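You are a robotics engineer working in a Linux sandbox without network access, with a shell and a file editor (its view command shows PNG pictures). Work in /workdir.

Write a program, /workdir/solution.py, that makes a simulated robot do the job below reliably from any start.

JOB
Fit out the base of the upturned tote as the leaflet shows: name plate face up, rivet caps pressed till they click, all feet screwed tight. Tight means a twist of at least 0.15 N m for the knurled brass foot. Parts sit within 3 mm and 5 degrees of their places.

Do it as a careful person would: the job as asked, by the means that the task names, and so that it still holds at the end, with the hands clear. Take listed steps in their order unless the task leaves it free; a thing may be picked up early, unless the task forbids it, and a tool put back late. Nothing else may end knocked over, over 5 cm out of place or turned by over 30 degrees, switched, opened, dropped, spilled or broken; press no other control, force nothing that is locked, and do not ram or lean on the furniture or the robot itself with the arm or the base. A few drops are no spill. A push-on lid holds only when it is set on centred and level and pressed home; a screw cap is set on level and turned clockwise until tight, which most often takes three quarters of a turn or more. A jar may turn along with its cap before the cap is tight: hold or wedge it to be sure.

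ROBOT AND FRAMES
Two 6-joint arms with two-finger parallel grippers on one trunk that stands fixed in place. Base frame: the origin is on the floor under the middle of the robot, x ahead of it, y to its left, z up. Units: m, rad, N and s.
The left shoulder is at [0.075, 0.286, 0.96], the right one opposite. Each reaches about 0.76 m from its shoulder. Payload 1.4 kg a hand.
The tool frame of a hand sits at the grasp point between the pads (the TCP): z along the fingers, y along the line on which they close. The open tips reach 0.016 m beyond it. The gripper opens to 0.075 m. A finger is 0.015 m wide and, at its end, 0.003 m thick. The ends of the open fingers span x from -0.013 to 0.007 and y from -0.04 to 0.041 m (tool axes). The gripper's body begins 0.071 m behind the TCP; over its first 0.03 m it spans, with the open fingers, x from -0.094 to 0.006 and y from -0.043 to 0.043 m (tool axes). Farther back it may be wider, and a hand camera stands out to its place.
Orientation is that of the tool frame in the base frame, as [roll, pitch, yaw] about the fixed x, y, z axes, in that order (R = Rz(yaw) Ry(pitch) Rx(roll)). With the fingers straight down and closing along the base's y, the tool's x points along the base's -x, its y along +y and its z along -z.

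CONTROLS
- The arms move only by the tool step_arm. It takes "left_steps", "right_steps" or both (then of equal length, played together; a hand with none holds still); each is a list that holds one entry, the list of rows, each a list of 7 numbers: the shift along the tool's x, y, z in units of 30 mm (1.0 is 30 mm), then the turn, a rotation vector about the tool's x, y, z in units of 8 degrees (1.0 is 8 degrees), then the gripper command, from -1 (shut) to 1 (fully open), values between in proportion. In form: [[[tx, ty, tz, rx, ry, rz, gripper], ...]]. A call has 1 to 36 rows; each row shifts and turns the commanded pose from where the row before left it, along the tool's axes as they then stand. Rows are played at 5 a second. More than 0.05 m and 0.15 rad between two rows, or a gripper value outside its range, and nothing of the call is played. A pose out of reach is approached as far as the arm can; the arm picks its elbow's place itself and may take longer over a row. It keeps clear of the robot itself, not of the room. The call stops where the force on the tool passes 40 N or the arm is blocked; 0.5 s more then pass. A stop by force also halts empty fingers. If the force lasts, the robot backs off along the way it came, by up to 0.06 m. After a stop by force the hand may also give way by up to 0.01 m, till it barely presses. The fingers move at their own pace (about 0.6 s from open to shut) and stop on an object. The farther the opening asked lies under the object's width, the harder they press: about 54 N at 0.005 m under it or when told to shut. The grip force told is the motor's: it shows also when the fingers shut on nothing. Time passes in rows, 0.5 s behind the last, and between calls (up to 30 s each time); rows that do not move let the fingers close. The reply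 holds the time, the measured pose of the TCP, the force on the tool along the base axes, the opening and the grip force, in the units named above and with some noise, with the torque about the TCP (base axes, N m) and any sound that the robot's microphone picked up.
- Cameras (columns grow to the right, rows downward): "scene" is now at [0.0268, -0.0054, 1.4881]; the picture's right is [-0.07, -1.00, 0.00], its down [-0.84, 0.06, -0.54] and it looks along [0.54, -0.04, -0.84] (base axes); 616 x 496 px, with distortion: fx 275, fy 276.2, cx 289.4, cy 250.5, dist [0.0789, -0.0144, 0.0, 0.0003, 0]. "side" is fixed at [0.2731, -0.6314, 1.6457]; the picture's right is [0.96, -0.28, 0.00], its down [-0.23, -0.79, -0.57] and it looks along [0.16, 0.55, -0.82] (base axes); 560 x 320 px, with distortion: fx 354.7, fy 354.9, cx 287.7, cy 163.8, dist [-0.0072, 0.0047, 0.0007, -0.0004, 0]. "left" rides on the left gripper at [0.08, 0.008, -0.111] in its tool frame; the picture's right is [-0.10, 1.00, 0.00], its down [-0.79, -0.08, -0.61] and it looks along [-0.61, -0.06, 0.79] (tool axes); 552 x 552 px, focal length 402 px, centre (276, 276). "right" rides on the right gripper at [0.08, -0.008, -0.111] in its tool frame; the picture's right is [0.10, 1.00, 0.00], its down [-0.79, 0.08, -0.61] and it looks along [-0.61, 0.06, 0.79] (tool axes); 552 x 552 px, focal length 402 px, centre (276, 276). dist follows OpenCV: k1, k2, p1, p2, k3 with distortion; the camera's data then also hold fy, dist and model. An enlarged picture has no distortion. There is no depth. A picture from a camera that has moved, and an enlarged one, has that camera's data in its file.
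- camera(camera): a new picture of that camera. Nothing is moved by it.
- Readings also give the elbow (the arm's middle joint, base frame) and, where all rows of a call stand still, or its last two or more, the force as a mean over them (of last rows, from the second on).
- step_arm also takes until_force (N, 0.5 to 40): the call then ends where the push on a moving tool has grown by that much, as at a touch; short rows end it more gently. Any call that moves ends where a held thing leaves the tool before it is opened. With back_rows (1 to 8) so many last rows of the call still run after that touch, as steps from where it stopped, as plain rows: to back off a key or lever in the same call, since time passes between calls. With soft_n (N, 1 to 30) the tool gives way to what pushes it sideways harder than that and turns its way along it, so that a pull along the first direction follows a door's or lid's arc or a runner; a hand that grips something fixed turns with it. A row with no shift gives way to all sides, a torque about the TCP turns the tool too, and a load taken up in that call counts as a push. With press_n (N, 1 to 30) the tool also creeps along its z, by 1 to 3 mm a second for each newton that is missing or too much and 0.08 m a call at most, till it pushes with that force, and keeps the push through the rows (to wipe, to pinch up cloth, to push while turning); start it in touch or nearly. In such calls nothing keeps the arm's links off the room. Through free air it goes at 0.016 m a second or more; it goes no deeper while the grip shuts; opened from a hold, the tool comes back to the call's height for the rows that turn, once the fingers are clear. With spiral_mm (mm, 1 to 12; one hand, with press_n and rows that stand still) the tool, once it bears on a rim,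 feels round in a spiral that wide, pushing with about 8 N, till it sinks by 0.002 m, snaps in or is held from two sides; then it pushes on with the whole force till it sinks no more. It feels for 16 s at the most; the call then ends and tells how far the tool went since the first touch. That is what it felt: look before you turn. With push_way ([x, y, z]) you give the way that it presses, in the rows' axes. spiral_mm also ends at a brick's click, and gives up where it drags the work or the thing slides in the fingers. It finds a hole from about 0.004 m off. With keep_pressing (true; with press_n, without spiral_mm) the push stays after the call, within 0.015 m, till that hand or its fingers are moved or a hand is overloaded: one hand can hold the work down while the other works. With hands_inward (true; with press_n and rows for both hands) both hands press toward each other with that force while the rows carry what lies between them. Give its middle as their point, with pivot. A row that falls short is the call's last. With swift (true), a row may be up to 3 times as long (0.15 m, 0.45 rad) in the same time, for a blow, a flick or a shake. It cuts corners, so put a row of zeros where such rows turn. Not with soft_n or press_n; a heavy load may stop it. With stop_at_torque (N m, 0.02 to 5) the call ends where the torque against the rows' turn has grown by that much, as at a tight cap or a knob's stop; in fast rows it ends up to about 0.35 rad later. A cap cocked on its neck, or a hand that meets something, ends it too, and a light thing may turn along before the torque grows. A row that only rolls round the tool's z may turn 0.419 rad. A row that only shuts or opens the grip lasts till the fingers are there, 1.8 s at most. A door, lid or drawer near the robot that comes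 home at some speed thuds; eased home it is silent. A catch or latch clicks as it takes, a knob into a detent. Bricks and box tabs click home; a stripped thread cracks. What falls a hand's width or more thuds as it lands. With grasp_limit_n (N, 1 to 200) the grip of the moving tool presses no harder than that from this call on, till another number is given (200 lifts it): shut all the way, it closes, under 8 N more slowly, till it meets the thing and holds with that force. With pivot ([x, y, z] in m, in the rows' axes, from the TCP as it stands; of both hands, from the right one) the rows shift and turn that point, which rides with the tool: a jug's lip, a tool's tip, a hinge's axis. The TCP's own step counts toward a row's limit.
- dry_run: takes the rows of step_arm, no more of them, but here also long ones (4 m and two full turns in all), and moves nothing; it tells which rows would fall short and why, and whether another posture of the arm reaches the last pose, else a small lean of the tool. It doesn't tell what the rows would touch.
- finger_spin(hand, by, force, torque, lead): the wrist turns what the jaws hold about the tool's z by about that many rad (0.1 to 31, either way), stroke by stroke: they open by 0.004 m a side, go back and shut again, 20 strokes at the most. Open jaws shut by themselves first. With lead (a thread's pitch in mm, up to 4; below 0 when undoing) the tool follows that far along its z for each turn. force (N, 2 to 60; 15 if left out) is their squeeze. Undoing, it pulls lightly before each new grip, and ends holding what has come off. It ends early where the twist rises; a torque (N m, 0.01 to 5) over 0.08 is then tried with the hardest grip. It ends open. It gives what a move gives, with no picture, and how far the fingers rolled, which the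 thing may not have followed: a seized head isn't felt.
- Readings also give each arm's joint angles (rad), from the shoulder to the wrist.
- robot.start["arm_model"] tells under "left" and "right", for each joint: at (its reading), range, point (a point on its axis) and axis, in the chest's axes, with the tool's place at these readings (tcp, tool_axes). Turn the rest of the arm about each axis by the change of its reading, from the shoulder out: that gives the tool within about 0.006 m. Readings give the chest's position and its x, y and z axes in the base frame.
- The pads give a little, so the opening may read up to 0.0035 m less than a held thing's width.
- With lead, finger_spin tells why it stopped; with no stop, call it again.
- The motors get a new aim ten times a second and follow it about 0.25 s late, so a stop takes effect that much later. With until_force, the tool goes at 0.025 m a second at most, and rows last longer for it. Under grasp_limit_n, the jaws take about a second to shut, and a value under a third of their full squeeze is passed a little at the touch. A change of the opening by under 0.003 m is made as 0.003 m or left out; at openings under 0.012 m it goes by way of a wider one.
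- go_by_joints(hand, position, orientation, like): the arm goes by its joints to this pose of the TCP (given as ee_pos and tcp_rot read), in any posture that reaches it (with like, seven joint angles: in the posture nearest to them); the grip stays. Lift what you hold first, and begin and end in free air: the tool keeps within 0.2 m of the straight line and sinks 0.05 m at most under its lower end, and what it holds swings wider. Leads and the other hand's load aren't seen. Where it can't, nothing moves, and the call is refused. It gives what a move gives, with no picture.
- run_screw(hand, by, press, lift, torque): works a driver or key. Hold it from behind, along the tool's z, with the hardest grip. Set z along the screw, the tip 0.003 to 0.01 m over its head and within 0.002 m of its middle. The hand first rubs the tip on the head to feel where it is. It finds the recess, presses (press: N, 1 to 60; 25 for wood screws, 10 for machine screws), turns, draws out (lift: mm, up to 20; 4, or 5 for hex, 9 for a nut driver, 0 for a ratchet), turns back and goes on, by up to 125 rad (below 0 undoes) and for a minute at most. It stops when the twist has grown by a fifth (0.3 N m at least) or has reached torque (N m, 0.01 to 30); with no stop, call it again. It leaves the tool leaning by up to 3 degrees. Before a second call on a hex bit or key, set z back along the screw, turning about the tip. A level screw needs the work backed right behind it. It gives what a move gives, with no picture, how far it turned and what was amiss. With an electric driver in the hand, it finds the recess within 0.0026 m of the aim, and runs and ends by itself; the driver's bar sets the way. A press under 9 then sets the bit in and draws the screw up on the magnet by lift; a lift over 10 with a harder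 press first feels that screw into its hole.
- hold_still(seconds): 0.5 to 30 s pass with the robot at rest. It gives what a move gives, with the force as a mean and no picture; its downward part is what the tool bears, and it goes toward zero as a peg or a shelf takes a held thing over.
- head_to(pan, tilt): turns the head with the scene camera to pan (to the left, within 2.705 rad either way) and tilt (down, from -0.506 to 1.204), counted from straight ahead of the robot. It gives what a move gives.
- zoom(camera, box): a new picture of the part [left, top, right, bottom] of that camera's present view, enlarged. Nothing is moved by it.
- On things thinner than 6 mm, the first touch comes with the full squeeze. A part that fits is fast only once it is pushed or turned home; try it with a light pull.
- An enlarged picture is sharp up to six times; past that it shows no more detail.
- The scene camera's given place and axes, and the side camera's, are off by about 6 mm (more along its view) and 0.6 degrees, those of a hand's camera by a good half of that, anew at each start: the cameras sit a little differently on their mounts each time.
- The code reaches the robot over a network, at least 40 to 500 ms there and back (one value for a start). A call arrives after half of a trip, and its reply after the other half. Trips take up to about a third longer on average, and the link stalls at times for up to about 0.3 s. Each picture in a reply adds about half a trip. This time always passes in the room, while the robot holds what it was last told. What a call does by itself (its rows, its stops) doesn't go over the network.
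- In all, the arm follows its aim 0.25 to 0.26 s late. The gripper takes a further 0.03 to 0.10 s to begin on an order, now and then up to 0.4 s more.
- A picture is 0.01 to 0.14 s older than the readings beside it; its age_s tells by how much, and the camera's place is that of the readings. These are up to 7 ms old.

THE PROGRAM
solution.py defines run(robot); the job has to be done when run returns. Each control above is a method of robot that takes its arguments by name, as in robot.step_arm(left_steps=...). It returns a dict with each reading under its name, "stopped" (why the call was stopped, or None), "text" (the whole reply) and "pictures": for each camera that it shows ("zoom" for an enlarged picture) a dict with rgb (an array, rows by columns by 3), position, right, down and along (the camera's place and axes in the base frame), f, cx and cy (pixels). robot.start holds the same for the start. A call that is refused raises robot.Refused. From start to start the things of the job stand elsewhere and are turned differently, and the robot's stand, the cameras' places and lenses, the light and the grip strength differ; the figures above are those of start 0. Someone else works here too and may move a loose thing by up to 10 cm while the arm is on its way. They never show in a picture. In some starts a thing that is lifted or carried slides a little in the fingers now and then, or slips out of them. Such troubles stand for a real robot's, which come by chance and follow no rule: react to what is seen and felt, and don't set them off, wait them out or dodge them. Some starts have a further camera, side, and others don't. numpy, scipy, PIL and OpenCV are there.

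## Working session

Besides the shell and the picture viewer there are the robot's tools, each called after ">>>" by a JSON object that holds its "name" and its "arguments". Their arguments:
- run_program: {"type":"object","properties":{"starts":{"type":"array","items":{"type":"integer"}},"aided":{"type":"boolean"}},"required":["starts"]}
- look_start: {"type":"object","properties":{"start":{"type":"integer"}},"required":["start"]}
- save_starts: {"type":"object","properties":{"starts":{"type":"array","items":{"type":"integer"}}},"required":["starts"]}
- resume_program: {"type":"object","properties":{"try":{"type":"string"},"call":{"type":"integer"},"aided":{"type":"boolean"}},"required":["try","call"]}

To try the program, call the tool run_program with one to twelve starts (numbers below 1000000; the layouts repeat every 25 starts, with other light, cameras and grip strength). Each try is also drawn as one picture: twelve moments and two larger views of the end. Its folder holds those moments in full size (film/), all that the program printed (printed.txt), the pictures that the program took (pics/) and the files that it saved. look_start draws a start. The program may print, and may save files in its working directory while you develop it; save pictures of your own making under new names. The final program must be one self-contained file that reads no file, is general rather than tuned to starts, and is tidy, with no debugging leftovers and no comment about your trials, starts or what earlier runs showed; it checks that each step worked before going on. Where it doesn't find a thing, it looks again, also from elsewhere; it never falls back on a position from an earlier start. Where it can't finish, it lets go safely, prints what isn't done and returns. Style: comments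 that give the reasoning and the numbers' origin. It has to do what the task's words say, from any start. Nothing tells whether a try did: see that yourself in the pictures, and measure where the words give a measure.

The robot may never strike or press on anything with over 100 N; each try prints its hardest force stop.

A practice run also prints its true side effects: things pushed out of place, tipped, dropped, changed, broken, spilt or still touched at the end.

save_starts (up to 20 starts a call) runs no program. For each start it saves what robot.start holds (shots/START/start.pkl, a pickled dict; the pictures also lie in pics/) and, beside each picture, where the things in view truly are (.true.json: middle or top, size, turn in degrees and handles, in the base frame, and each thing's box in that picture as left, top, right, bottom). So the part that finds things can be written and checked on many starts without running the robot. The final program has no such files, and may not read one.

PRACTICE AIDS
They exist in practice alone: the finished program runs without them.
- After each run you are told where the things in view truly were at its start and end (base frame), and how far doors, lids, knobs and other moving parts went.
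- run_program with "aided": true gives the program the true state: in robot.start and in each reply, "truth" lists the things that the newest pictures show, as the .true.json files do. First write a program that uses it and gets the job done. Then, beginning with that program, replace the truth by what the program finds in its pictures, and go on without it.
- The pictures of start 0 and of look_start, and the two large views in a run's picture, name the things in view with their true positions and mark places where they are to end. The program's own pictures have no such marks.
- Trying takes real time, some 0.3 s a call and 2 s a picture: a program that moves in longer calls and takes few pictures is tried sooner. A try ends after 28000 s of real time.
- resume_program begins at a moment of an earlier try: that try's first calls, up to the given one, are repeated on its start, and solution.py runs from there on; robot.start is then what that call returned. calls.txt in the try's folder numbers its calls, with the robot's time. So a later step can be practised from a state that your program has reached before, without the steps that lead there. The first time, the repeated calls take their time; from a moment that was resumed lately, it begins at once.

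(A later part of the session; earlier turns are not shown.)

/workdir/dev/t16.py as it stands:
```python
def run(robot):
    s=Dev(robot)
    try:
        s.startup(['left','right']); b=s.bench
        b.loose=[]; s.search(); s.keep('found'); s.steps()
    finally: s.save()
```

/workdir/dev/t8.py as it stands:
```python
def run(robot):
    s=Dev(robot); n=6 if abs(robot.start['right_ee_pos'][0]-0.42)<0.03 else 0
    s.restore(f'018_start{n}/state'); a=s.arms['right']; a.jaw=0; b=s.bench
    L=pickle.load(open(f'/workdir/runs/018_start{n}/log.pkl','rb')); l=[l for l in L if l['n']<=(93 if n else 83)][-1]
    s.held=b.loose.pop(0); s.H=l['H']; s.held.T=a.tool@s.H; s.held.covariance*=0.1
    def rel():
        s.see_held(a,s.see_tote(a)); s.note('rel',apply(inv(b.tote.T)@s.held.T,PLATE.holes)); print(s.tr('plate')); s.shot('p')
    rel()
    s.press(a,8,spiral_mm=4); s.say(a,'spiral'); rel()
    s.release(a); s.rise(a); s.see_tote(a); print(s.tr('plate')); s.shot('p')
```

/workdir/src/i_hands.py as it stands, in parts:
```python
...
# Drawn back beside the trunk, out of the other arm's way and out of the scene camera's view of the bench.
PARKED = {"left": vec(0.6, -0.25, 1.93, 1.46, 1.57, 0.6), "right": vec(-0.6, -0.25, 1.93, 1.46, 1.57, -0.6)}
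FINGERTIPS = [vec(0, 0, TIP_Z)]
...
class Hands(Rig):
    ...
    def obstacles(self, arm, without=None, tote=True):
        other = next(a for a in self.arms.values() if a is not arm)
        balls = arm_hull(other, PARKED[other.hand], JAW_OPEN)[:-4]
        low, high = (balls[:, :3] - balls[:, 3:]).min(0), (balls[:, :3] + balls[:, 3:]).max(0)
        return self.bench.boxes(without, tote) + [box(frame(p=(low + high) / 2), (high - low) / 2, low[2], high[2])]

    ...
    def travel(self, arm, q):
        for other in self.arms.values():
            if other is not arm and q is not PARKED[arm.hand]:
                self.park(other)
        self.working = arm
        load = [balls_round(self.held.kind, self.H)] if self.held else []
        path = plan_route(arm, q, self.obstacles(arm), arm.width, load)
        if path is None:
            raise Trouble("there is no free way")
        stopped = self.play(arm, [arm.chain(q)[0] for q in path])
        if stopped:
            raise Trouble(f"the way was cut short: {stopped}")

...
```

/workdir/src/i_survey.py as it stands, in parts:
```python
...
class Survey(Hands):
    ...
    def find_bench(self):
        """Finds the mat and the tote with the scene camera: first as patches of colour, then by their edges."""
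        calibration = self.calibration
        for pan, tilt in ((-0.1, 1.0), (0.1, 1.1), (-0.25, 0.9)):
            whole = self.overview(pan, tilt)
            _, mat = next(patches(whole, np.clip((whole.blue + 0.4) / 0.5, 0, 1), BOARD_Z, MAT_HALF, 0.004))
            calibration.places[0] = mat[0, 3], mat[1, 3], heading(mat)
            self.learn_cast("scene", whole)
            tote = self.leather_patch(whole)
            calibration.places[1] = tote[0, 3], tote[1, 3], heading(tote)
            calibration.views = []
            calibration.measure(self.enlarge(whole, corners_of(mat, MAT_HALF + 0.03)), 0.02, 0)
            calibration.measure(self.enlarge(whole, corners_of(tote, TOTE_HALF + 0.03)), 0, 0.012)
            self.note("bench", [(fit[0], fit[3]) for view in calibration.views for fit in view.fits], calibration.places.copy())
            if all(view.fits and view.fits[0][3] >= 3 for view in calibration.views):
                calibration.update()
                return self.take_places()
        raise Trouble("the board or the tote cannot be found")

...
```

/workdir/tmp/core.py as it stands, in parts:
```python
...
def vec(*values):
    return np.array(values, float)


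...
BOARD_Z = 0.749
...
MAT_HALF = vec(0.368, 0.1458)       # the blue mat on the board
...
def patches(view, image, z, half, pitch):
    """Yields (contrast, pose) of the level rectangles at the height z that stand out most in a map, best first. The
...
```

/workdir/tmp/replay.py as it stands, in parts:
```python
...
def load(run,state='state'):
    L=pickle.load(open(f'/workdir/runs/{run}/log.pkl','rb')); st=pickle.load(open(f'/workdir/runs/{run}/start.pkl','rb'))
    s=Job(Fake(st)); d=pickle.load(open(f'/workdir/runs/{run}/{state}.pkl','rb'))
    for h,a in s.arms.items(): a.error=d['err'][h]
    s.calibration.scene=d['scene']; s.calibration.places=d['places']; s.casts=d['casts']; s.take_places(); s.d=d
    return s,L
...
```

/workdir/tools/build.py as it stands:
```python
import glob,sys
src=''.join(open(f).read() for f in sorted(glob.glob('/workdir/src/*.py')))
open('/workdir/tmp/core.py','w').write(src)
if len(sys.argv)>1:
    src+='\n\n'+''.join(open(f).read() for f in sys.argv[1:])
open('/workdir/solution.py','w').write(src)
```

View /workdir/tmp/m.jpg

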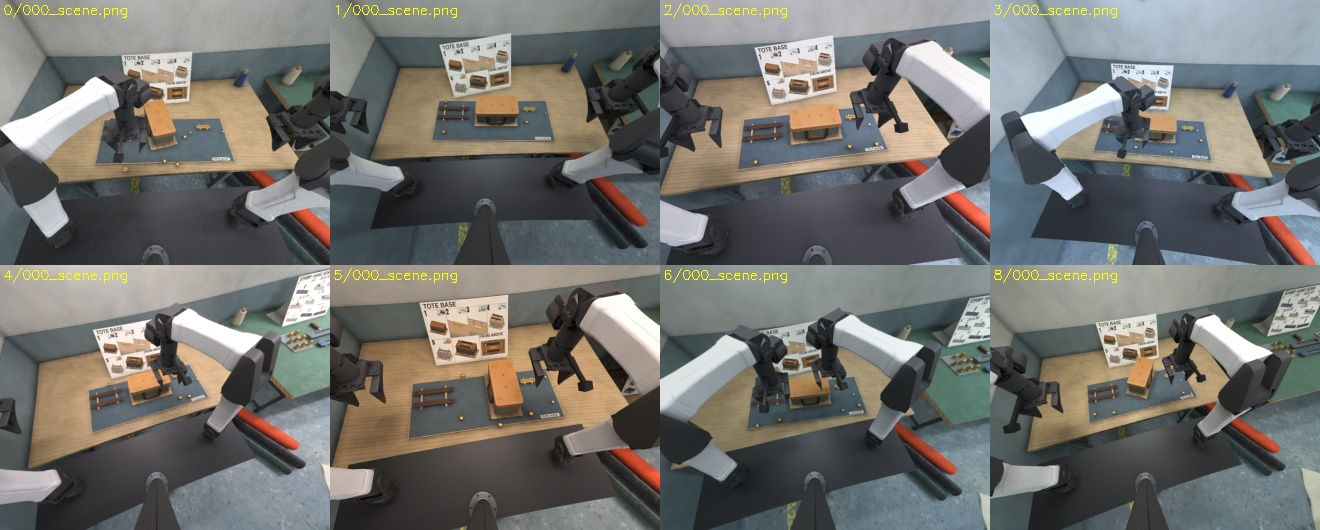

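```bash
cd /workdir && python3 - <<'EOF'
import re
p='src/i_hands.py'; s=open(p).read()
s=s.replace('''PARKED = {"left": vec(0.6, -0.25, 1.93, 1.46, 1.57, 0.6), "right": vec(-0.6, -0.25, 1.93, 1.46, 1.57, -0.6)}''','''PARKED = vec(-0.6, -0.25, 1.93, 1.46, 1.57, -0.6)''')
s=s.replace('PARKED[other.hand]','PARKED').replace('PARKED[arm.hand]','PARKED')
open(p,'w').write(s)
p='src/i_survey.py'; s=open(p).read()
s=s.replace('''            _, mat = next(patches(whole, np.clip((whole.blue + 0.4) / 0.5, 0, 1), BOARD_Z, MAT_HALF, 0.004))
''','''            blue = patches(whole, np.clip((whole.blue + 0.4) / 0.5, 0, 1), BOARD_Z, MAT_HALF, 0.004)
            mat = next(T for _, T in blue if T[0, 3] > 0.28)        # any nearer, it would lie on the robot's bluish deck
''')
open(p,'w').write(s)
EOF
grep -n PARKED src/*.py; python3 - <<'EOF'
import sys; sys.path.insert(0,'/workdir/tmp')
import pickle,numpy as np
for n in range(4):
    st=pickle.load(open(f'/workdir/shots/{n}/start.pkl','rb'))
    print(st['left_joint angles'],st['left_tcp_rot'],st['right_joint angles'],st['right_tcp_rot'])
EOF
python3 tools/build.py dev/common.py dev/t16.py
```

```text
src/i_hands.py:7:PARKED = vec(-0.6, -0.25, 1.93, 1.46, 1.57, -0.6)
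src/i_hands.py:24:        balls = arm_hull(other, PARKED, JAW_OPEN)[:-4]
src/i_hands.py:49:            if other is not arm and q is not PARKED:
src/i_hands.py:61:        if np.abs(arm.q - PARKED).max() > 0.2:
src/i_hands.py:62:            self.travel(arm, PARKED)
[0.757, 0.284, 0.0, 1.323, 1.497, 1.574, 0.754] [-3.119, 0.028, 3.14] [-0.651, 0.091, 0.0, 1.56, 1.485, 1.58, -0.649] [-3.131, -0.002, 3.14]
[-0.627, 0.091, 0.0, 1.564, 1.48, 1.581, -0.623] [3.129, 0.0, -3.138] [-0.531, 0.094, 0.0, 1.56, 1.48, 1.583, -0.527] [-3.127, 0.0, 3.138]
[-0.002, 0.08, 0.0, 1.567, 1.485, 1.573, -0.003] [3.14, 0.009, 3.14] [0.209, 0.145, 0.0, 1.499, 1.511, 1.574, 0.206] [-3.136, -0.014, -3.14]
[0.717, 0.202, 0.0, 1.429, 1.51, 1.576, 0.714] [3.138, 0.004, 3.138] [-0.621, 0.091, 0.0, 1.557, 1.487, 1.581, -0.618] [-3.129, 0.0, 3.14]
```

>>> {"name": "run_program", "arguments": {"starts": [7,6], "aided": true}}

```text
start 7: the program ran to its end; ended at 1923 s after 1338 calls; force stops 0; side effects: none; picture: runs/033_start7/film.png
truly, at the start (base frame, m): upturned tote bag middle [0.431, -0.071, 0.818], turned -169.0 degrees; leather runner middle [0.406, 0.237, 0.759], turned -94.0 degrees; leather runner middle [0.472, 0.233, 0.759], turned -94.0 degrees; brass name plate middle [0.434, -0.266, 0.758], turned -94.0 degrees; rivet cap middle [0.4, -0.202, 0.754], turned -107.0 degrees; rivet cap middle [0.378, -0.265, 0.754], turned 1.0 degrees; knurled brass foot middle [0.534, 0.239, 0.757], turned -89.0 degrees; knurled brass foot middle [0.246, 0.026, 0.757], turned -91.0 degrees; knurled brass foot middle [0.485, -0.334, 0.757], turned 18.0 degrees; knurled brass foot middle [0.342, -0.246, 0.757], turned 112.0 degrees; tote job board middle [0.377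, -0.016, 0.748], turned -94.0 degrees
truly, at the end (base frame, m): upturned tote bag middle [0.431, -0.071, 0.818], turned -169.0 degrees; leather runner middle [0.423, -0.036, 0.876], turned 11.0 degrees; leather runner middle [0.433, -0.109, 0.889], turned -169.0 degrees; brass name plate middle [0.43, -0.072, 0.875], turned 11.0 degrees; rivet cap middle [0.4, -0.077, 0.883], turned 2.0 degrees; rivet cap middle [0.461, -0.065, 0.883], turned 14.0 degrees; knurled brass foot middle [0.534, 0.239, 0.757], turned -89.0 degrees; knurled brass foot middle [0.246, 0.026, 0.757], turned -91.0 degrees; knurled brass foot middle [0.485, -0.334, 0.757], turned 18.0 degrees; knurled brass foot middle [0.507, -0.019, 0.89], turned 78.0 degrees; tote job board middle [0.377, -0.016, 0.748], turned -94.0 degrees; tote leaflet middle [0.754, -0.087, 0.873], turned -96.0 degrees
.5, 16.5] 2.0 0
1115 seated foot True [-86.1, -37.0, 8.0] 1.2
1115 stroke right 1.54 35.0 82.0 -18.0
1119 seated foot True [-86.6, -37.1, 8.6] 0.1
1128 turn 0.0 100 None [60.0, 60.0, 90.0] [-6.9, -6.9, 2.5] 0.02 33.6
Fitting a foot: row 1 steps farther than a row can; nothing moved.
1141 seated foot True [-86.2, -36.9, 8.5] 1.0
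1142 seated foot True [-86.2, -36.9, 8.6] 1.0
1142 stroke left 1.8 35.0 5.0 -75.0
1149 seated foot True [-86.0, -37.1, 7.9] 0.2
1158 turn 0.0 80 None [-90.0, 20.0, 100.0] [-6.9, 0.8, 1.5] 0.0208 33.8
Fitting a foot: row 1 steps farther than a row can; nothing moved.
1171 seated foot True [-86.1, -36.9, 8.4] 0.9
1172 seated foot True [-86.3, -36.9, 8.3] 1.1
1172 stroke right 1.79 35.0 52.0 -18.0
1175 seated foot True [-85.4, -37.5, 7.7] 1.4
1180 turn 0.0 70 None [-30.0, -10.0, 70.0] [-2.7, -2.6, 2.1] 0.0203 34.1
Fitting a foot: row 1 steps farther than a row can; nothing moved.
1193 seated foot True [-86.1, -36.8, 8.2] 0.7
1194 seated foot True [-86.3, -36.8, 8.2] 1.0
1194 stroke left 2.16 35.0 -25.0 -75.0
1201 seated foot True [-86.0, -37.0, 7.2] 0.4
1210 turn 0.0 49 None [-10.0, 150.0, 60.0] [-4.2, 2.3, 0.1] 0.0205 27.6
Fitting a foot: row 1 steps farther than a row can; nothing moved.
1223 seated foot True [-86.3, -36.8, 8.0] 1.0
1224 seated foot True [-86.2, -36.8, 8.3] 0.9
1224 stroke right 2.27 35.0 22.0 -18.0
1233 seated foot True [-86.0, -37.1, 6.6] 0.7
1242 turn 0.0 39 None [-180.0, 20.0, 20.0] [1.8, 1.6, 3.1] 0.0208 33.8
Fitting a foot: row 1 steps farther than a row can; nothing moved.
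1255 seated foot True [-86.4, -36.8, 7.7] 1.1
1256 seated foot True [-86.3, -36.8, 8.0] 1.1
1256 stroke left 2.59 35.0 -25.0 -85.0
1263 seated foot True [-85.9, -37.1, 7.1] 0.2
1269 turn 0.0 59 None [-60.0, 20.0, 110.0] [-8.0, 3.4, 1.4] 0.0208 33.6
Fitting a foot: row 1 steps farther than a row can; nothing moved.
1282 seated foot True [-86.4, -36.9, 7.5] 1.3
1283 seated foot True [-86.3, -36.9, 7.8] 1.2
1283 stroke right 2.74 35.0 22.0 -28.0
1287 seated foot True [-86.0, -37.1, 6.4] 0.1
1295 turn 0.0 50 None [-90.0, 40.0, 70.0] [-6.9, -7.2, 2.0] 0.0208 28.3
Fitting a foot: row 1 steps farther than a row can; nothing moved.
1308 seated foot True [-86.3, -36.7, 7.5] 1.2
1309 seated foot True [-86.3, -36.7, 7.8] 1.0
1309 stroke left 2.86 40.0 -55.0 -85.0
1320 seated foot True [-86.1, -37.1, 7.3] 0.7
1328 turn 0.0 29 None [-20.0, 70.0, 90.0] [-8.0, 3.1, 1.1] 0.0208 33.8
Fitting a foot: row 1 steps farther than a row can; nothing moved.
GAVE UP

start 6: the program ran to its end; ended at 738 s after 490 calls; force stops 0; side effects: ft foot0 is still touched; picture: runs/033_start6/film.png
truly, at the start (base frame, m): upturned tote bag middle [0.422, -0.066, 0.818], turned -95.0 degrees; leather runner middle [0.438, 0.208, 0.759], turned -95.0 degrees; leather runner middle [0.504, 0.203, 0.759], turned -95.0 degrees; brass name plate middle [0.458, -0.295, 0.758], turned -95.0 degrees; rivet cap middle [0.277, -0.255, 0.754], turned 58.0 degrees; rivet cap middle [0.373, -0.359, 0.754], turned 152.0 degrees; knurled brass foot middle [0.3, 0.144, 0.757], turned -100.0 degrees; knurled brass foot middle [0.293, 0.272, 0.757], turned 9.0 degrees; knurled brass foot middle [0.549, -0.019, 0.757], turned 49.0 degrees; knurled brass foot middle [0.288, -0.364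, 0.757], turned -153.0 degrees; tote job board middle [0.404, -0.045, 0.748], turned -95.0 degrees
truly, at the end (base frame, m): upturned tote bag middle [0.398, -0.04, 0.818], turned -94.0 degrees; leather runner middle [0.434, -0.042, 0.876], turned -94.0 degrees; leather runner middle [0.361, -0.037, 0.876], turned -94.0 degrees; brass name plate middle [0.398, -0.039, 0.875], turned 86.0 degrees; rivet cap middle [0.396, -0.071, 0.883], turned 144.0 degrees; rivet cap middle [0.401, -0.009, 0.883], turned 19.0 degrees; knurled brass foot middle [0.298, 0.145, 0.783], turned -103.0 degrees; knurled brass foot middle [0.292, 0.272, 0.757], turned 9.0 degrees; knurled brass foot middle [0.549, -0.019, 0.757], turned 49.0 degrees; knurled brass foot middle [0.288, -0.364, 0.757], turned -153.0 degrees; tote job board middle [0.404, -0.045, 0.748], turned -95.0 degrees
s 19 16.3 [-2.3, -0.9, 4.4] True None
288 seated cap True [-31.4, -0.2, 3.6] 0.7
288 DONE ('cap', [-31.1, 0.8, 8.5], 113.0, 0, 'bag', [0.398, -0.04, 0.818], -94.0, 0) t 510.7 cpu 37
kept cap0 at call 288
288 choose cap [276.9, -250.8, 749.0] right 0.0 0
293 spot cap 1.25 [-1.0, -1.0, 0.0] 0
312 going on 0.4 True 0
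324 aim [[-0.0, 0.0]] over [[0.0, 0.1, 11.8]]
327 dab [[0.5, -0.9, 5.3]] [31.1, -0.8, 9.5] 237.0 1
332 seated cap True [31.6, -0.3, 5.0] 1.5
345 press 12 10.8 [-1.9, -0.8, 2.6] False None
346 HEARD : snap
346 press 19 17.8 [-1.4, -0.5, 4.5] True None
350 seated cap True [31.0, -0.1, 4.0] 0.5
350 DONE ('cap', [31.1, 0.2, 8.5], 238.0, 0, 'bag', [0.398, -0.04, 0.818], -94.0, 0) t 581.5 cpu 38
kept cap1 at call 350
350 choose runner [421.8, 218.7, 757.0] left 0.49 30
355 spot runner 1.25 [-0.7, -0.5, 0.0] 0
366 going on 0.27 True 30
376 aim [[-0.0, -0.0], [-0.0, -0.1]] over [[0.2, 0.2, 14.5], [0.2, 0.3, 12.4]]
378 dab [[-2.2, -1.9, 11.1], [-2.2, -2.0, 11.1]] [-1.4, 35.0, 15.5] -1.0 1
387 aim [[0.4, 0.1], [0.4, 0.0]] over [[0.3, 0.4, 16.2], [0.3, 0.5, 16.2]]
389 dab [[-1.4, -1.8, 11.1], [-1.4, -1.1, 10.8]] [-0.5, 36.1, 14.5] -1.0 0
398 aim [[1.3, 0.2], [1.3, -0.1]] over [[1.5, 0.6, 16.8], [1.5, -0.2, 16.8]]
400 dab [[-2.0, -0.3, 1.4], [-2.0, -0.3, 4.1]] [-0.5, 36.1, 6.5] 0.0 1
406 seated runner True [-0.6, 36.5, -1.4] 0.9
406 DONE ('runner', [-0.5, 36.1, 1.5], 0.0, 0, 'bag', [0.398, -0.04, 0.818], -94.0, 0) t 647.9 cpu 42
kept runner0 at call 406
406 choose runner [488.7, 215.8, 757.0] left 0.18 0
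410 spot runner 1.09 [-0.5, -0.7, 0.0] 0
430 going on 0.35 True 0
441 aim [[-0.2, -0.0], [-0.2, -0.1]] over [[-0.9, 0.6, 19.0], [-0.8, -0.1, 15.7]]
443 dab [[1.1, 0.6, 10.8], [1.1, -0.2, 13.5]] [1.5, -36.0, 19.5] 0.0 3
456 aim [[-1.1, -0.1], [-1.1, -0.0]] over [[-0.7, -1.5, 14.6], [-0.7, -0.0, 16.4]]
458 dab [[-2.4, -2.1, 2.3], [-2.4, -1.3, 7.1]] [-1.4, -37.2, 9.5] 0.0 3
465 seated runner True [-0.9, -37.3, -0.4] 0.4
465 DONE ('runner', [-0.4, -37.1, 1.5], 0.0, 0, 'bag', [0.398, -0.04, 0.818], -94.0, 0) t 706.4 cpu 43
kept runner1 at call 465
465 choose foot [285.0, 146.9, 749.0] left 0.0 0
469 spot foot 1.04 [-2.5, 0.2, 0.0] 0
490 going on 0.0 True 0
Fitting a foot: there is no free way.
Fitting a foot: there is no free way.
Fitting a foot: there is no free way.
Fitting a foot: there is no free way.
Fitting a foot: there is no free way.
Fitting a foot: there is no free way.
Fitting a foot: there is no free way.
Fitting a foot: there is no free way.
GAVE UP
```

```bash
cd /workdir; sed -n 1,400p runs/033_start7/printed.txt | cut -c1-190 | head -210
```

```text
left misfit 6.0
right misfit 9.3
58 off [0.0022 0.0013 0.    ] -0.002708097680397254
kept state at call 58
66 inspect plate right 0.92 [431.6, -268.0, 757.0] 0
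70 inspect runner left 1.02 [405.7, 240.3, 757.0] 0
75 inspect foot right 1.06 [247.5, 30.5, 749.0] 0
80 inspect runner left 1.09 [471.3, 240.2, 757.0] 0
84 inspect foot right 1.03 [344.1, -247.1, 749.0] 0
87 inspect foot right 1.15 [481.5, -337.2, 749.0] 0
90 inspect cap right 1.47 [398.8, -202.4, 749.0] 0
94 inspect foot left 1.15 [531.7, 244.2, 749.0] 0
98 inspect cap right 1.3 [378.8, -266.8, 749.0] 0
kept found at call 98
98 places [0.2, 3.0, 3.9, 3.8, 3.1, 4.6, 3.8, 3.1, 4.6, 4.0, 4.0, 4.8, 5.4, 4.1, 4.8, 5.6]
98 room [0.0, 0.0] 0
98 aside foot [247.5, 30.5, 749.0] 0.0 0.0 False
98 aside foot [344.1, -247.1, 749.0] 0.0 0.0 False
98 aside cap [398.8, -202.4, 749.0] 0.1 0.1 False
98 aside cap [378.8, -266.8, 749.0] 0.0 0.0 False
98 choose plate [431.6, -268.0, 757.0] right 0.19 5
103 spot plate 0.88 [0.8, 0.6, 0.0] 0
120 going on 0.19 True 5
129 aim [[0.3, 0.1], [0.3, 0.1]] over [[0.2, -0.4, 12.5], [0.2, 0.5, 12.4]]
131 dab [[0.9, -1.0, 10.2], [0.9, -0.6, 10.6]] [-1.2, -0.8, 9.5] 180.0 0
140 aim [[-1.2, -0.3], [-1.2, -0.1]] over [[-1.8, -0.6, 14.5], [-1.8, -0.9, 14.2]]
142 dab [[-2.1, 0.2, 10.8], [-2.1, -0.0, 10.3]] [-4.1, -0.2, 9.5] 180.0 0
151 aim [[-0.0, 0.4], [-0.0, 0.4]] over [[0.7, 0.8, 12.2], [0.7, 0.8, 12.3]]
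153 dab [[-0.9, 0.6, 10.8], [-0.9, 0.6, 10.5]] [-2.9, 0.6, 9.5] 180.0 0
162 aim [[1.8, 0.5], [1.8, 0.5]] over [[1.6, 0.4, 14.7], [1.5, 0.4, 14.2]]
164 dab [[0.5, 0.7, 10.4], [0.5, 0.7, 10.3]] [-2.0, 0.4, 9.5] 180.0 0
169 aim [[2.9, 0.5], [2.9, 0.8]] over [[3.1, 1.4, 11.6], [3.1, 1.6, 12.1]]
171 dab [[3.1, 0.7, 1.6], [3.1, 0.6, 1.0]] [1.2, 0.8, 1.5] 180.0 0
176 seated plate True [1.0, 0.5, 2.0] 0.7
176 DONE ('plate', [1.2, 0.8, 0.5], 180.0, 0, 'bag', [0.431, -0.071, 0.818], -169.0, 0) t 358.4 cpu 40
kept plate0 at call 176
176 choose cap [378.8, -266.8, 749.0] right 0.0 0
180 spot cap 1.49 [-0.5, 0.5, 0.0] 0
193 going on 0.0 True 0
209 aim [[-0.0, -0.0]] over [[-0.3, -0.4, 14.2]]
212 dab [[-0.5, -0.5, 9.7]] [-31.2, -3.1, 13.5] 2.0 1
217 aim [[-0.2, 0.6]] over [[-0.1, -0.2, 12.0]]
220 dab [[-1.3, -0.0, 12.2]] [-31.2, -3.1, 13.5] 2.0 0
234 aim [[0.8, -0.8]] over [[0.4, -0.6, 13.1]]
237 dab [[0.4, -0.5, 12.3]] [-29.4, -4.5, 13.5] 1.0 2
255 aim [[-0.8, 1.5]] over [[-2.8, 1.8, 12.7]]
258 dab [[-3.2, 1.3, 12.4]] [-32.0, -1.9, 13.5] 2.0 2
274 aim [[-0.7, 1.5]] over [[-0.7, 3.5, 12.4]]
277 dab [[-1.1, 4.1, 8.2]] [-30.6, -0.2, 9.5] 2.0 1
295 aim [[-0.5, 1.4]] over [[-1.1, 0.7, 12.9]]
298 dab [[-0.9, 0.8, 12.5]] [-30.2, -3.3, 13.5] 2.0 1
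307 aim [[1.2, -1.6]] over [[1.8, -0.5, 13.0]]
310 dab [[2.0, -0.7, 12.5]] [-27.4, -4.9, 13.5] 3.0 0
320 aim [[1.1, -1.9]] over [[2.1, -1.1, 12.9]]
323 dab [[1.5, -0.4, 12.5]] [-26.6, -6.0, 13.5] 5.0 5
341 aim [[-0.7, 1.7]] over [[-0.4, 0.0, 12.9]]
344 dab [[-0.4, -1.0, 11.4]] [-29.6, -5.5, 13.5] 8.0 5
360 aim [[-0.9, 1.7]] over [[-1.5, 0.3, 12.2]]
363 dab [[-1.4, 0.3, 11.6]] [-30.4, -4.3, 13.5] 8.0 7
381 aim [[1.3, -2.1]] over [[-1.1, 3.1, 11.3]]
384 dab [[-0.6, 2.5, 10.5]] [-30.0, -2.3, 12.5] 9.0 12
402 aim [[1.3, -2.1]] over [[3.1, -1.7, 10.7]]
405 dab [[1.3, -2.7, 10.6]] [-27.8, -6.8, 12.5] 10.0 13
Fitting a cap: the cap does not go on.
419 spot cap 1.35 [-2.8, -2.2, -7.5] 0
423 choose cap [410.5, -351.0, 749.0] right 0.0 0
427 spot cap 1.29 [0.5, 1.5, 0.0] 0
435 going on 0.4 True 0
455 aim [[-0.0, -0.1]] over [[0.9, -0.2, 13.7]]
458 dab [[-1.6, 0.8, 5.5]] [-30.4, 0.8, 10.5] 182.0 2
464 seated cap True [-31.2, 0.2, 5.2] 1.1
476 press 12 10.9 [-1.6, -2.0, 2.6] False None
477 HEARD : snap
477 press 19 16.9 [-1.3, -3.4, 4.4] True None
481 seated cap True [-31.3, 0.0, 3.5] 0.3
481 DONE ('cap', [-30.6, -0.2, 8.5], 183.0, 0, 'bag', [0.431, -0.071, 0.818], -169.0, 0) t 642.3 cpu 55
kept cap0 at call 481
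481 choose cap [398.8, -202.4, 749.0] right 0.1 -10
485 spot cap 1.08 [-0.1, -0.3, 0.0] 0
500 going on 0.05 True -10
512 aim [[0.0, -0.0]] over [[0.7, -0.8, 11.1]]
515 dab [[1.5, -0.8, 10.8]] [31.0, -3.0, 13.5] 172.0 0
525 aim [[-0.2, 0.2]] over [[-0.4, -0.9, 11.1]]
528 dab [[1.3, 0.6, 9.8]] [31.4, -1.0, 13.5] 172.0 1
534 aim [[-0.4, 0.1]] over [[0.3, -1.0, 11.8]]
537 dab [[-1.1, -0.4, 10.7]] [29.0, -2.6, 13.5] 172.0 1
553 aim [[-0.2, 0.5]] over [[0.6, -0.3, 12.5]]
556 dab [[-0.5, -0.5, 10.7]] [29.0, -2.6, 13.5] 172.0 1
565 aim [[-0.2, 1.3]] over [[-0.1, 1.4, 11.2]]
568 dab [[2.0, 1.0, 5.8]] [31.6, -0.0, 9.5] 171.0 1
573 seated cap True [31.7, -0.5, 3.7] 0.4
586 press 12 12.7 [-1.9, -1.8, 2.1] False None
587 HEARD : snap
587 press 19 19.1 [-1.7, -3.1, 4.0] True None
591 seated cap True [31.5, 0.1, 3.1] 0.4
591 DONE ('cap', [31.6, -0.0, 8.5], 171.0, 0, 'bag', [0.431, -0.071, 0.818], -169.0, 0) t 747.4 cpu 59
kept cap1 at call 591
591 choose runner [405.7, 240.3, 757.0] left 0.5 30
596 spot runner 1.19 [0.4, 3.7, 0.0] 0
613 going on 0.31 True 30
625 aim [[0.4, -0.1], [0.4, 0.0]] over [[1.0, 0.6, 15.8], [1.0, -0.2, 16.9]]
627 dab [[1.1, -0.5, 10.5], [1.1, -1.8, 11.3]] [2.0, -37.1, 14.5] 179.0 1
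638 aim [[0.9, -0.5], [0.9, 0.2]] over [[0.5, -0.6, 15.9], [0.5, 0.2, 15.9]]
640 dab [[2.5, -0.8, 10.0], [2.5, -0.6, 10.8]] [3.9, -37.4, 14.5] 180.0 0
649 aim [[1.4, -0.3], [1.4, 0.6]] over [[1.7, 0.8, 17.8], [1.7, 1.1, 17.4]]
651 dab [[2.7, -0.7, 9.2], [2.7, -0.8, 10.9]] [4.9, -37.6, 14.5] 180.0 0
659 aim [[1.7, -0.5], [1.7, 0.4]] over [[2.1, -1.5, 15.3], [2.1, -0.0, 16.0]]
661 dab [[2.2, 0.5, 9.4], [2.2, 0.2, 10.8]] [4.1, -36.5, 14.5] 180.0 0
677 aim [[1.4, -0.3], [1.4, 0.6]] over [[1.2, 0.3, 15.4], [1.2, 1.6, 15.7]]
679 dab [[3.7, -1.7, 9.0], [3.7, -2.1, 10.5]] [5.7, -38.8, 14.5] 180.0 0
684 seated runner False [0.0, -37.0, 0.0] 0.0
Fitting a runner: the runner is not on its pins.
693 seated runner False [-0.0, -37.0, 0.0] 0.0
700 search right 42.9 99.2
704 search left 21.5 60.5
708 search right 6.9 41.2
712 inspect runner right -0.55 [417.1, -27.0, 874.5] 0
715 search left 6.2 35.0
719 search right 4.3 29.4
723 search left 4.2 25.5
726 search left 3.2 21.7
730 search right 3.2 18.9
733 search right 2.7 16.0
738 search left 1.9 13.6
739 places [0.0, 3.0, 3.9, 3.8, 3.1, 4.6, 3.8, 3.0, 4.6, 3.8, 3.0, 3.8, 4.3, 3.1, 3.8, 4.6]
739 room [0.0, 0.0] 0
739 aside foot [247.5, 30.5, 749.0] 0.0 0.0 False
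739 aside foot [344.1, -247.1, 749.0] 0.0 0.0 False
739 choose runner [471.3, 240.2, 757.0] left 0.96 0
743 spot runner 1.11 [0.2, -2.3, 0.0] 0
755 going on 2.86 False -4
763 spot runner 1.17 [-3.1, -1.4, -4.4] 0
763 choose runner [299.7, 198.5, 749.0] right 0.39 30
770 spot runner 1.18 [3.3, 6.9, 0.0] 0
783 going on 0.62 True 31
793 aim [[-0.2, -0.1], [-0.2, -0.1]] over [[-0.2, 0.2, 15.6], [-0.2, 0.3, 15.2]]
795 dab [[1.3, 1.4, 11.3], [1.3, 1.7, 10.5]] [1.4, -34.9, 15.5] 0.0 4
810 aim [[1.0, -0.2], [1.0, 0.8]] over [[0.6, -0.5, 16.7], [0.6, 0.3, 17.0]]
812 dab [[2.3, 0.4, 11.4], [2.3, 1.0, 10.8]] [2.2, -36.1, 15.5] 0.0 4
819 aim [[0.3, -0.3], [0.3, 0.5]] over [[1.2, -0.8, 15.3], [1.2, -0.1, 15.1]]
821 dab [[3.3, 0.4, 11.5], [3.3, 0.3, 10.7]] [3.3, -35.3, 15.5] 0.0 4
827 aim [[0.3, -0.3], [0.3, 0.5]] over [[1.4, -0.6, 15.3], [1.4, 0.4, 15.0]]
829 dab [[2.8, 1.1, 11.3], [2.9, 1.7, 9.9]] [2.3, -35.1, 15.5] 0.0 4
837 aim [[0.9, -0.1], [0.9, 0.9]] over [[0.4, -1.1, 16.3], [0.4, 0.1, 16.4]]
839 dab [[3.3, 3.2, 11.8], [3.3, 4.2, 10.5]] [2.7, -33.1, 15.5] 0.0 5
847 aim [[0.9, -0.2], [0.9, 1.4]] over [[0.7, -0.5, 15.9], [0.8, 1.4, 16.0]]
849 dab [[1.8, 1.0, 11.6], [1.8, 2.7, 10.7]] [2.3, -35.1, 15.5] 0.0 4
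865 aim [[0.9, -0.1], [0.9, 0.9]] over [[-0.4, 0.5, 16.8], [-0.4, 1.4, 16.2]]
867 dab [[2.4, 2.0, 11.1], [2.4, 3.2, 10.3]] [2.5, -34.1, 15.5] 0.0 5
872 aim [[1.3, -0.7], [1.3, 1.4]] over [[1.4, -0.6, 15.6], [1.5, 1.3, 15.7]]
874 dab [[6.4, 0.9, 11.9], [6.5, 3.2, 10.7]] [5.5, -34.7, 15.5] -1.0 5
883 aim [[1.3, -0.7], [1.3, 1.4]] over [[1.8, -0.5, 16.0], [1.8, 1.5, 15.7]]
885 dab [[1.9, -1.5, 10.9], [1.9, 0.4, 9.6]] [6.6, -55.3, 1.5] 180.0 0
901 aim [[1.3, -0.7], [1.3, 1.4]] over [[0.6, -0.3, 16.8], [0.7, 2.5, 16.8]]
903 dab [[2.3, -0.1, 11.2], [2.3, 1.9, 10.2]] [2.3, -35.1, 15.5] -1.0 3
909 aim [[1.3, -0.7], [1.3, 1.4]] over [[2.2, -0.7, 16.0], [2.2, 0.9, 16.0]]
911 dab [[3.8, 0.7, 11.4], [3.8, 1.9, 10.6]] [3.3, -35.3, 15.5] 0.0 3
927 aim [[1.9, -0.7], [1.9, 1.4]] over [[0.6, -0.3, 16.5], [0.6, 0.8, 16.3]]
929 dab [[5.2, 1.8, 11.5], [5.2, 3.9, 10.5]] [4.7, -33.5, 15.5] -1.0 4
Fitting a runner: the runner does not go on.
942 spot runner 1.12 [0.5, 3.9, -2.6] 0
950 seated runner False [0.0, -37.0, 0.0] 0.0
958 inspect runner left 1.0 [299.7, 202.4, 749.0] 0
962 inspect runner right 0.96 [414.9, -15.2, 874.5] 0
962 places [0.0, 3.0, 3.9, 3.8, 3.1, 4.6, 3.8, 3.0, 4.6, 3.8, 3.0, 3.8, 4.3, 3.1, 3.8, 4.6]
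962 room [0.0, 0.0] 0
962 aside foot [247.5, 30.5, 749.0] 0.0 0.0 False
962 aside foot [344.1, -247.1, 749.0] 0.0 0.0 False
962 choose runner [414.9, -15.2, 874.5] right 0.42 0
966 spot runner 0.94 [-2.6, -1.5, 0.0] 0
978 going on 0.05 True 1
988 aim [[0.1, -0.2], [0.1, 0.0]] over [[-0.2, -0.6, 16.1], [-0.2, -0.4, 16.8]]
990 dab [[1.8, 0.2, 4.8], [1.9, -0.2, 0.4]] [1.2, -35.9, 5.5] 180.0 1
996 seated runner True [0.3, -36.7, -4.2] 0.6
996 DONE ('runner', [1.2, -35.9, 1.5], 180.0, 0, 'bag', [0.431, -0.071, 0.818], -169.0, 0) t 1343.8 cpu 110
kept runner0 at call 996
996 choose runner [301.7, 205.4, 749.0] right 0.42 30
1000 spot runner 1.25 [0.3, -0.7, 0.0] 0
1021 going on 0.57 True 30
1036 aim [[-0.2, -0.0], [-0.2, -0.0]] over [[-0.2, -0.3, 16.1], [-0.2, -0.5, 15.5]]
1038 dab [[3.5, 0.4, 9.9], [3.5, 0.7, 9.9]] [5.5, 38.7, 15.5] 0.0 5
1043 seated runner True [0.6, 37.8, 9.9] 0.6
1043 DONE ('runner', [5.3, 37.7, 14.5], 0.0, 0, 'bag', [0.431, -0.071, 0.818], -169.0, 0) t 1396.8 cpu 112
kept runner1 at call 1043
1043 choose foot [344.1, -247.1, 749.0] right 0.36 25
1047 spot foot 1.06 [0.4, -1.4, 0.0] 0
1070 going on 0.24 True 25
1091 aim [[0.4, 0.1]] over [[2.5, 1.4, 13.4]]
1094 dab [[1.2, 2.8, 10.9]] [-84.0, -33.6, 20.5] 1.0 3
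1107 aim [[0.0, 0.0]] over [[-0.5, 0.1, 16.6]]
1110 dab [[0.2, -0.5, 7.1]] [-84.5, -36.5, 16.5] 2.0 0
1115 seated foot True [-86.1, -37.0, 8.0] 1.2
1115 stroke right 1.54 35.0 82.0 -18.0
1119 seated foot True [-86.6, -37.1, 8.6] 0.1
1128 turn 0.0 100 None [60.0, 60.0, 90.0] [-6.9, -6.9, 2.5] 0.02 33.6
Fitting a foot: row 1 steps farther than a row can; nothing moved.
1141 seated foot True [-86.2, -36.9, 8.5] 1.0
1142 seated foot True [-86.2, -36.9, 8.6] 1.0
1142 stroke left 1.8 35.0 5.0 -75.0
1149 seated foot True [-86.0, -37.1, 7.9] 0.2
1158 turn 0.0 80 None [-90.0, 20.0, 100.0] [-6.9, 0.8, 1.5] 0.0208 33.8
Fitting a foot: row 1 steps farther than a row can; nothing moved.
1171 seated foot True [-86.1, -36.9, 8.4] 0.9
1172 seated foot True [-86.3, -36.9, 8.3] 1.1
1172 stroke right 1.79 35.0 52.0 -18.0
1175 seated foot True [-85.4, -37.5, 7.7] 1.4
1180 turn 0.0 70 None [-30.0, -10.0, 70.0] [-2.7, -2.6, 2.1] 0.0203 34.1
Fitting a foot: row 1 steps farther than a row can; nothing moved.
1193 seated foot True [-86.1, -36.8, 8.2] 0.7
1194 seated foot True [-86.3, -36.8, 8.2] 1.0
```

```bash
cd /workdir && head -95 runs/033_start6/printed.txt | cut -c1-190
```

```text
left misfit 4.3
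right misfit 6.8
58 off [-0.0051  0.007   0.    ] 0.031042006623693382
kept state at call 58
66 inspect plate right 1.07 [455.8, -288.9, 757.0] 0
70 inspect runner left 1.16 [421.8, 218.7, 757.0] 0
73 inspect runner left 1.08 [488.7, 215.8, 757.0] 0
76 inspect foot left 1.06 [285.0, 146.9, 749.0] 0
79 inspect foot left 1.08 [274.9, 278.1, 749.0] 0
83 inspect foot right 1.12 [291.2, -361.0, 749.0] 0
86 inspect cap right 1.45 [374.4, -356.3, 749.0] 0
89 inspect cap right 1.19 [276.9, -250.8, 749.0] 0
93 search left 47.0 144.1
97 search right 37.1 101.8
100 search right 19.4 68.4
106 inspect foot left 1.09 [541.9, -8.1, 749.0] 0
kept found at call 106
106 places [20.0, 3.4, 3.4, 4.2, 4.2, 3.6, 6.4, 4.2, 23.0, 4.5]
106 room [-26.2, 26.2] 0
106 aside foot [285.0, 146.9, 749.0] 0.0 0.0 False
106 aside cap [276.9, -250.8, 749.0] 0.0 0.0 False
106 aside foot [541.9, -8.1, 749.0] inf 0.19 False
106 walk [[-26.2, 26.2, 0.0], [-26.2, 26.2, 0.0]]
117 swing [0.0, 0.0, 0.0] [0.0, 0.0, 8.0] [-2.0, 1.7, -0.1]
118 swing [0.1, -0.0, 2.2] [0.0, 0.0, 9.5] [-0.2, 0.3, -9.2]
119 swing [-0.4, -0.2, 3.0] [-0.7, 0.7, 10.4] [9.3, -6.8, -7.6]
120 swing [-1.6, -0.8, 2.9] [-1.2, 1.5, 11.0] [6.0, -4.9, -8.1]
121 swing [-1.5, -0.3, 2.5] [-1.6, 2.4, 11.6] [-3.4, 1.5, -12.4]
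122 swing [-1.6, 0.3, 2.8] [-2.3, 3.0, 12.3] [0.8, -2.0, -12.0]
123 swing [-2.2, -0.3, 3.0] [-2.9, 3.6, 13.0] [7.1, -7.8, -9.9]
124 swing [-2.8, -0.2, 3.1] [-3.4, 4.5, 13.6] [9.4, -8.9, -11.1]
125 swing [-4.5, 2.1, 3.3] [-4.0, 5.2, 14.2] [13.7, -10.7, -10.3]
126 swing [-7.0, 4.3, 3.5] [-4.2, 5.4, 14.7] [7.1, -7.3, -11.1]
127 swing [-12.2, 7.7, 2.9] [-4.2, 5.7, 15.1] [-1.4, -1.0, -15.6]
128 swing [-13.5, 9.1, 3.9] [-3.5, 5.6, 15.7] [12.1, -11.4, -11.7]
129 swing [-17.5, 12.8, 3.4] [-3.7, 6.1, 16.1] [6.4, -5.8, -12.8]
130 swing [-20.5, 13.9, 3.6] [-3.2, 6.0, 16.6] [0.6, -5.2, -13.8]
131 swing [-22.7, 16.2, 3.7] [-2.9, 6.7, 17.0] [7.5, -8.6, -12.0]
132 swing [-23.6, 19.0, 3.7] [-2.4, 7.1, 17.4] [3.9, -8.8, -12.8]
133 swing [-23.7, 24.4, 3.5] [-2.0, 7.4, 17.8] [4.3, -8.2, -11.7]
145 walk [[-15.2, 2.0, 0.0], [-0.6, 1.6, 0.0]]
157 swing [0.0, 0.0, 0.0] [0.0, 0.0, 8.0] [-1.8, 2.8, 0.0]
158 swing [0.9, -0.6, 2.2] [0.0, 0.0, 9.5] [-8.9, 12.9, -12.8]
159 swing [0.6, -0.9, 3.6] [-0.9, 0.3, 10.4] [6.7, -7.8, -6.4]
160 swing [0.3, -0.9, 2.8] [-1.8, 0.7, 10.8] [-5.2, 7.8, -12.5]
161 swing [-0.1, -1.1, 3.5] [-2.7, 1.1, 11.4] [5.4, -5.4, -8.9]
162 swing [-0.4, -1.4, 4.0] [-3.5, 1.5, 11.9] [10.2, -11.2, -7.4]
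163 swing [-2.0, -1.3, 4.2] [-4.3, 2.0, 12.2] [11.2, -12.1, -8.2]
164 swing [-6.1, -0.2, 2.7] [-4.8, 2.4, 12.4] [5.4, -3.5, -8.4]
165 swing [-10.8, 1.7, 4.0] [-4.7, 2.6, 13.1] [10.7, -10.1, -7.3]
176 walk [[-1.8, 0.3, 0.0], [0.0, 0.2, 0.0]]
176 aside foot [285.0, 146.9, 749.0] 0.0 0.0 False
176 aside cap [276.9, -250.8, 749.0] 0.0 0.0 False
176 aside foot [541.9, -8.1, 749.0] 0.31 0.31 False
176 choose plate [455.8, -288.9, 757.0] right 0.12 0
180 spot plate 1.07 [0.7, 0.3, 0.0] 0
193 going on 0.18 True 0
208 aim [[0.3, 0.1], [0.3, 0.1]] over [[0.0, -0.2, 13.0], [0.0, 0.3, 12.7]]
210 dab [[-0.6, 2.2, 10.8], [-0.6, 1.8, 10.4]] [-2.1, 1.9, 10.5] 179.0 0
217 aim [[0.2, -0.1], [0.2, -0.1]] over [[0.7, -0.1, 12.1], [0.7, -0.4, 12.1]]
219 dab [[0.8, -1.0, 2.1], [0.8, -1.1, 2.3]] [-0.0, -0.0, 1.5] 179.0 1
225 seated plate True [0.2, -0.2, 1.4] 0.7
225 DONE ('plate', [-1.0, -0.1, 0.5], 180.0, 0, 'bag', [0.398, -0.04, 0.818], -94.0, 0) t 434.1 cpu 35
kept plate0 at call 225
225 choose cap [374.4, -356.3, 749.0] right 0.0 0
230 spot cap 1.35 [-2.2, 0.1, 0.0] 0
246 going on 0.0 True 0
266 aim [[0.0, -0.0]] over [[0.6, 0.2, 12.9]]
269 dab [[1.1, -0.4, 6.0]] [-31.1, -0.2, 9.5] 112.0 1
274 seated cap True [-30.7, -0.2, 6.1] 0.5
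283 press 12 11.5 [-2.3, -0.6, 2.5] False None
284 HEARD : snap
284 press 19 16.3 [-2.3, -0.9, 4.4] True None
288 seated cap True [-31.4, -0.2, 3.6] 0.7
288 DONE ('cap', [-31.1, 0.8, 8.5], 113.0, 0, 'bag', [0.398, -0.04, 0.818], -94.0, 0) t 510.7 cpu 37
kept cap0 at call 288
288 choose cap [276.9, -250.8, 749.0] right 0.0 0
293 spot cap 1.25 [-1.0, -1.0, 0.0] 0
312 going on 0.4 True 0
324 aim [[-0.0, 0.0]] over [[0.0, 0.1, 11.8]]
327 dab [[0.5, -0.9, 5.3]] [31.1, -0.8, 9.5] 237.0 1
332 seated cap True [31.6, -0.3, 5.0] 1.5
345 press 12 10.8 [-1.9, -0.8, 2.6] False None
346 HEARD : snap
346 press 19 17.8 [-1.4, -0.5, 4.5] True None
350 seated cap True [31.0, -0.1, 4.0] 0.5
350 DONE ('cap', [31.1, 0.2, 8.5], 238.0, 0, 'bag', [0.398, -0.04, 0.818], -94.0, 0) t 581.5 cpu 38
kept cap1 at call 350
350 choose runner [421.8, 218.7, 757.0] left 0.49 30
355 spot runner 1.25 [-0.7, -0.5, 0.0] 0
366 going on 0.27 True 30
376 aim [[-0.0, -0.0], [-0.0, -0.1]] over [[0.2, 0.2, 14.5], [0.2, 0.3, 12.4]]
378 dab [[-2.2, -1.9, 11.1], [-2.2, -2.0, 11.1]] [-1.4, 35.0, 15.5] -1.0 1
387 aim [[0.4, 0.1], [0.4, 0.0]] over [[0.3, 0.4, 16.2], [0.3, 0.5, 16.2]]
389 dab [[-1.4, -1.8, 11.1], [-1.4, -1.1, 10.8]] [-0.5, 36.1, 14.5] -1.0 0
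```

```bash
cd /workdir && grep -l spiral dev/*.py runs/*/solution.py 2>/dev/null; for r in 033_start7 033_start6; do ls -l --time-style=full-iso runs/$r | awk '{print $7,$9}' | sort | sed -n '2p;$p'; ls runs/$r/pics/*.png | wc -l; done; ls -l --time-style=full-iso runs/033_start7/*.pkl | awk '{print $7,$9}' | sort; nproc; uptime
```

```text
dev/t8.py
runs/021_start6/solution.py
runs/022_start0/solution.py
00:00:00.000000000 calls.txt
18:08:35.173547200 film
325
00:00:00.000000000 calls.txt
17:48:36.349489889 film
111
17:38:58.202523438 runs/033_start7/state.pkl
17:40:00.373216760 runs/033_start7/found.pkl
17:42:03.931416326 runs/033_start7/plate0.pkl
17:49:26.571190249 runs/033_start7/cap0.pkl
17:51:30.103722577 runs/033_start7/cap1.pkl
18:00:29.827186036 runs/033_start7/runner0.pkl
18:01:12.162341140 runs/033_start7/runner1.pkl
18:08:10.081546000 runs/033_start7/log.pkl
18:08:10.084902503 runs/033_start7/start.pkl
2
 18:41:41 up  9:08,  0 users,  load average: 0.00, 0.00, 0.00
```

```bash
cd /workdir && grep -n -B12 -A12 spiral dev/t8.py | cut -c1-220 | head -90; grep -n -i "spiral\|felt\|since the first" runs/021_start6/printed.txt runs/022_start0/printed.txt | cut -c1-420 | head -30
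```

```text
1-def run(robot):
2-    s=Dev(robot); n=6 if abs(robot.start['right_ee_pos'][0]-0.42)<0.03 else 0
3-    s.restore(f'018_start{n}/state'); a=s.arms['right']; a.jaw=0; b=s.bench
4-    L=pickle.load(open(f'/workdir/runs/018_start{n}/log.pkl','rb')); l=[l for l in L if l['n']<=(93 if n else 83)][-1]
5-    s.held=b.loose.pop(0); s.H=l['H']; s.held.T=a.tool@s.H; s.held.covariance*=0.1
6-    def rel():
7-        s.see_held(a,s.see_tote(a)); s.note('rel',apply(inv(b.tote.T)@s.held.T,PLATE.holes)); print(s.tr('plate')); s.shot('p')
8-    rel()
9:    s.press(a,8,spiral_mm=4); s.say(a,'spiral'); rel()
10-    s.release(a); s.rise(a); s.see_tote(a); print(s.tr('plate')); s.shot('p')
runs/021_start6/printed.txt:3:4 spiral 165.7 [ 0.4153 -0.0568  0.8906] z [ 0.003  0.073 -0.997] yaw 86.5 F [0.91 0.77 7.62] T [-0.01  0.01  0.01] w 0.0228 39.4 ['the right tool went since the first touch: [-0.0021, -0.0016, -0.0082]', 'stopped in row 3 (right hand): it sank and bears again, or is held from two sides; the commanded pose is now the measured one']
runs/022_start0/printed.txt:3:4 spiral 164.0 [ 0.5375 -0.0574  0.8932] z [ 0.632  0.151 -0.761] yaw 10.5 F [0.76 0.28 8.55] T [-0.12  0.1   0.18] w 0.0229 32.8 ['the right tool went since the first touch: [0.0001, 0.0, -0.0023]']
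runs/022_start0/printed.txt:10:    s.press(a,8,spiral_mm=4); s.say(a,'spiral'); rel()
```

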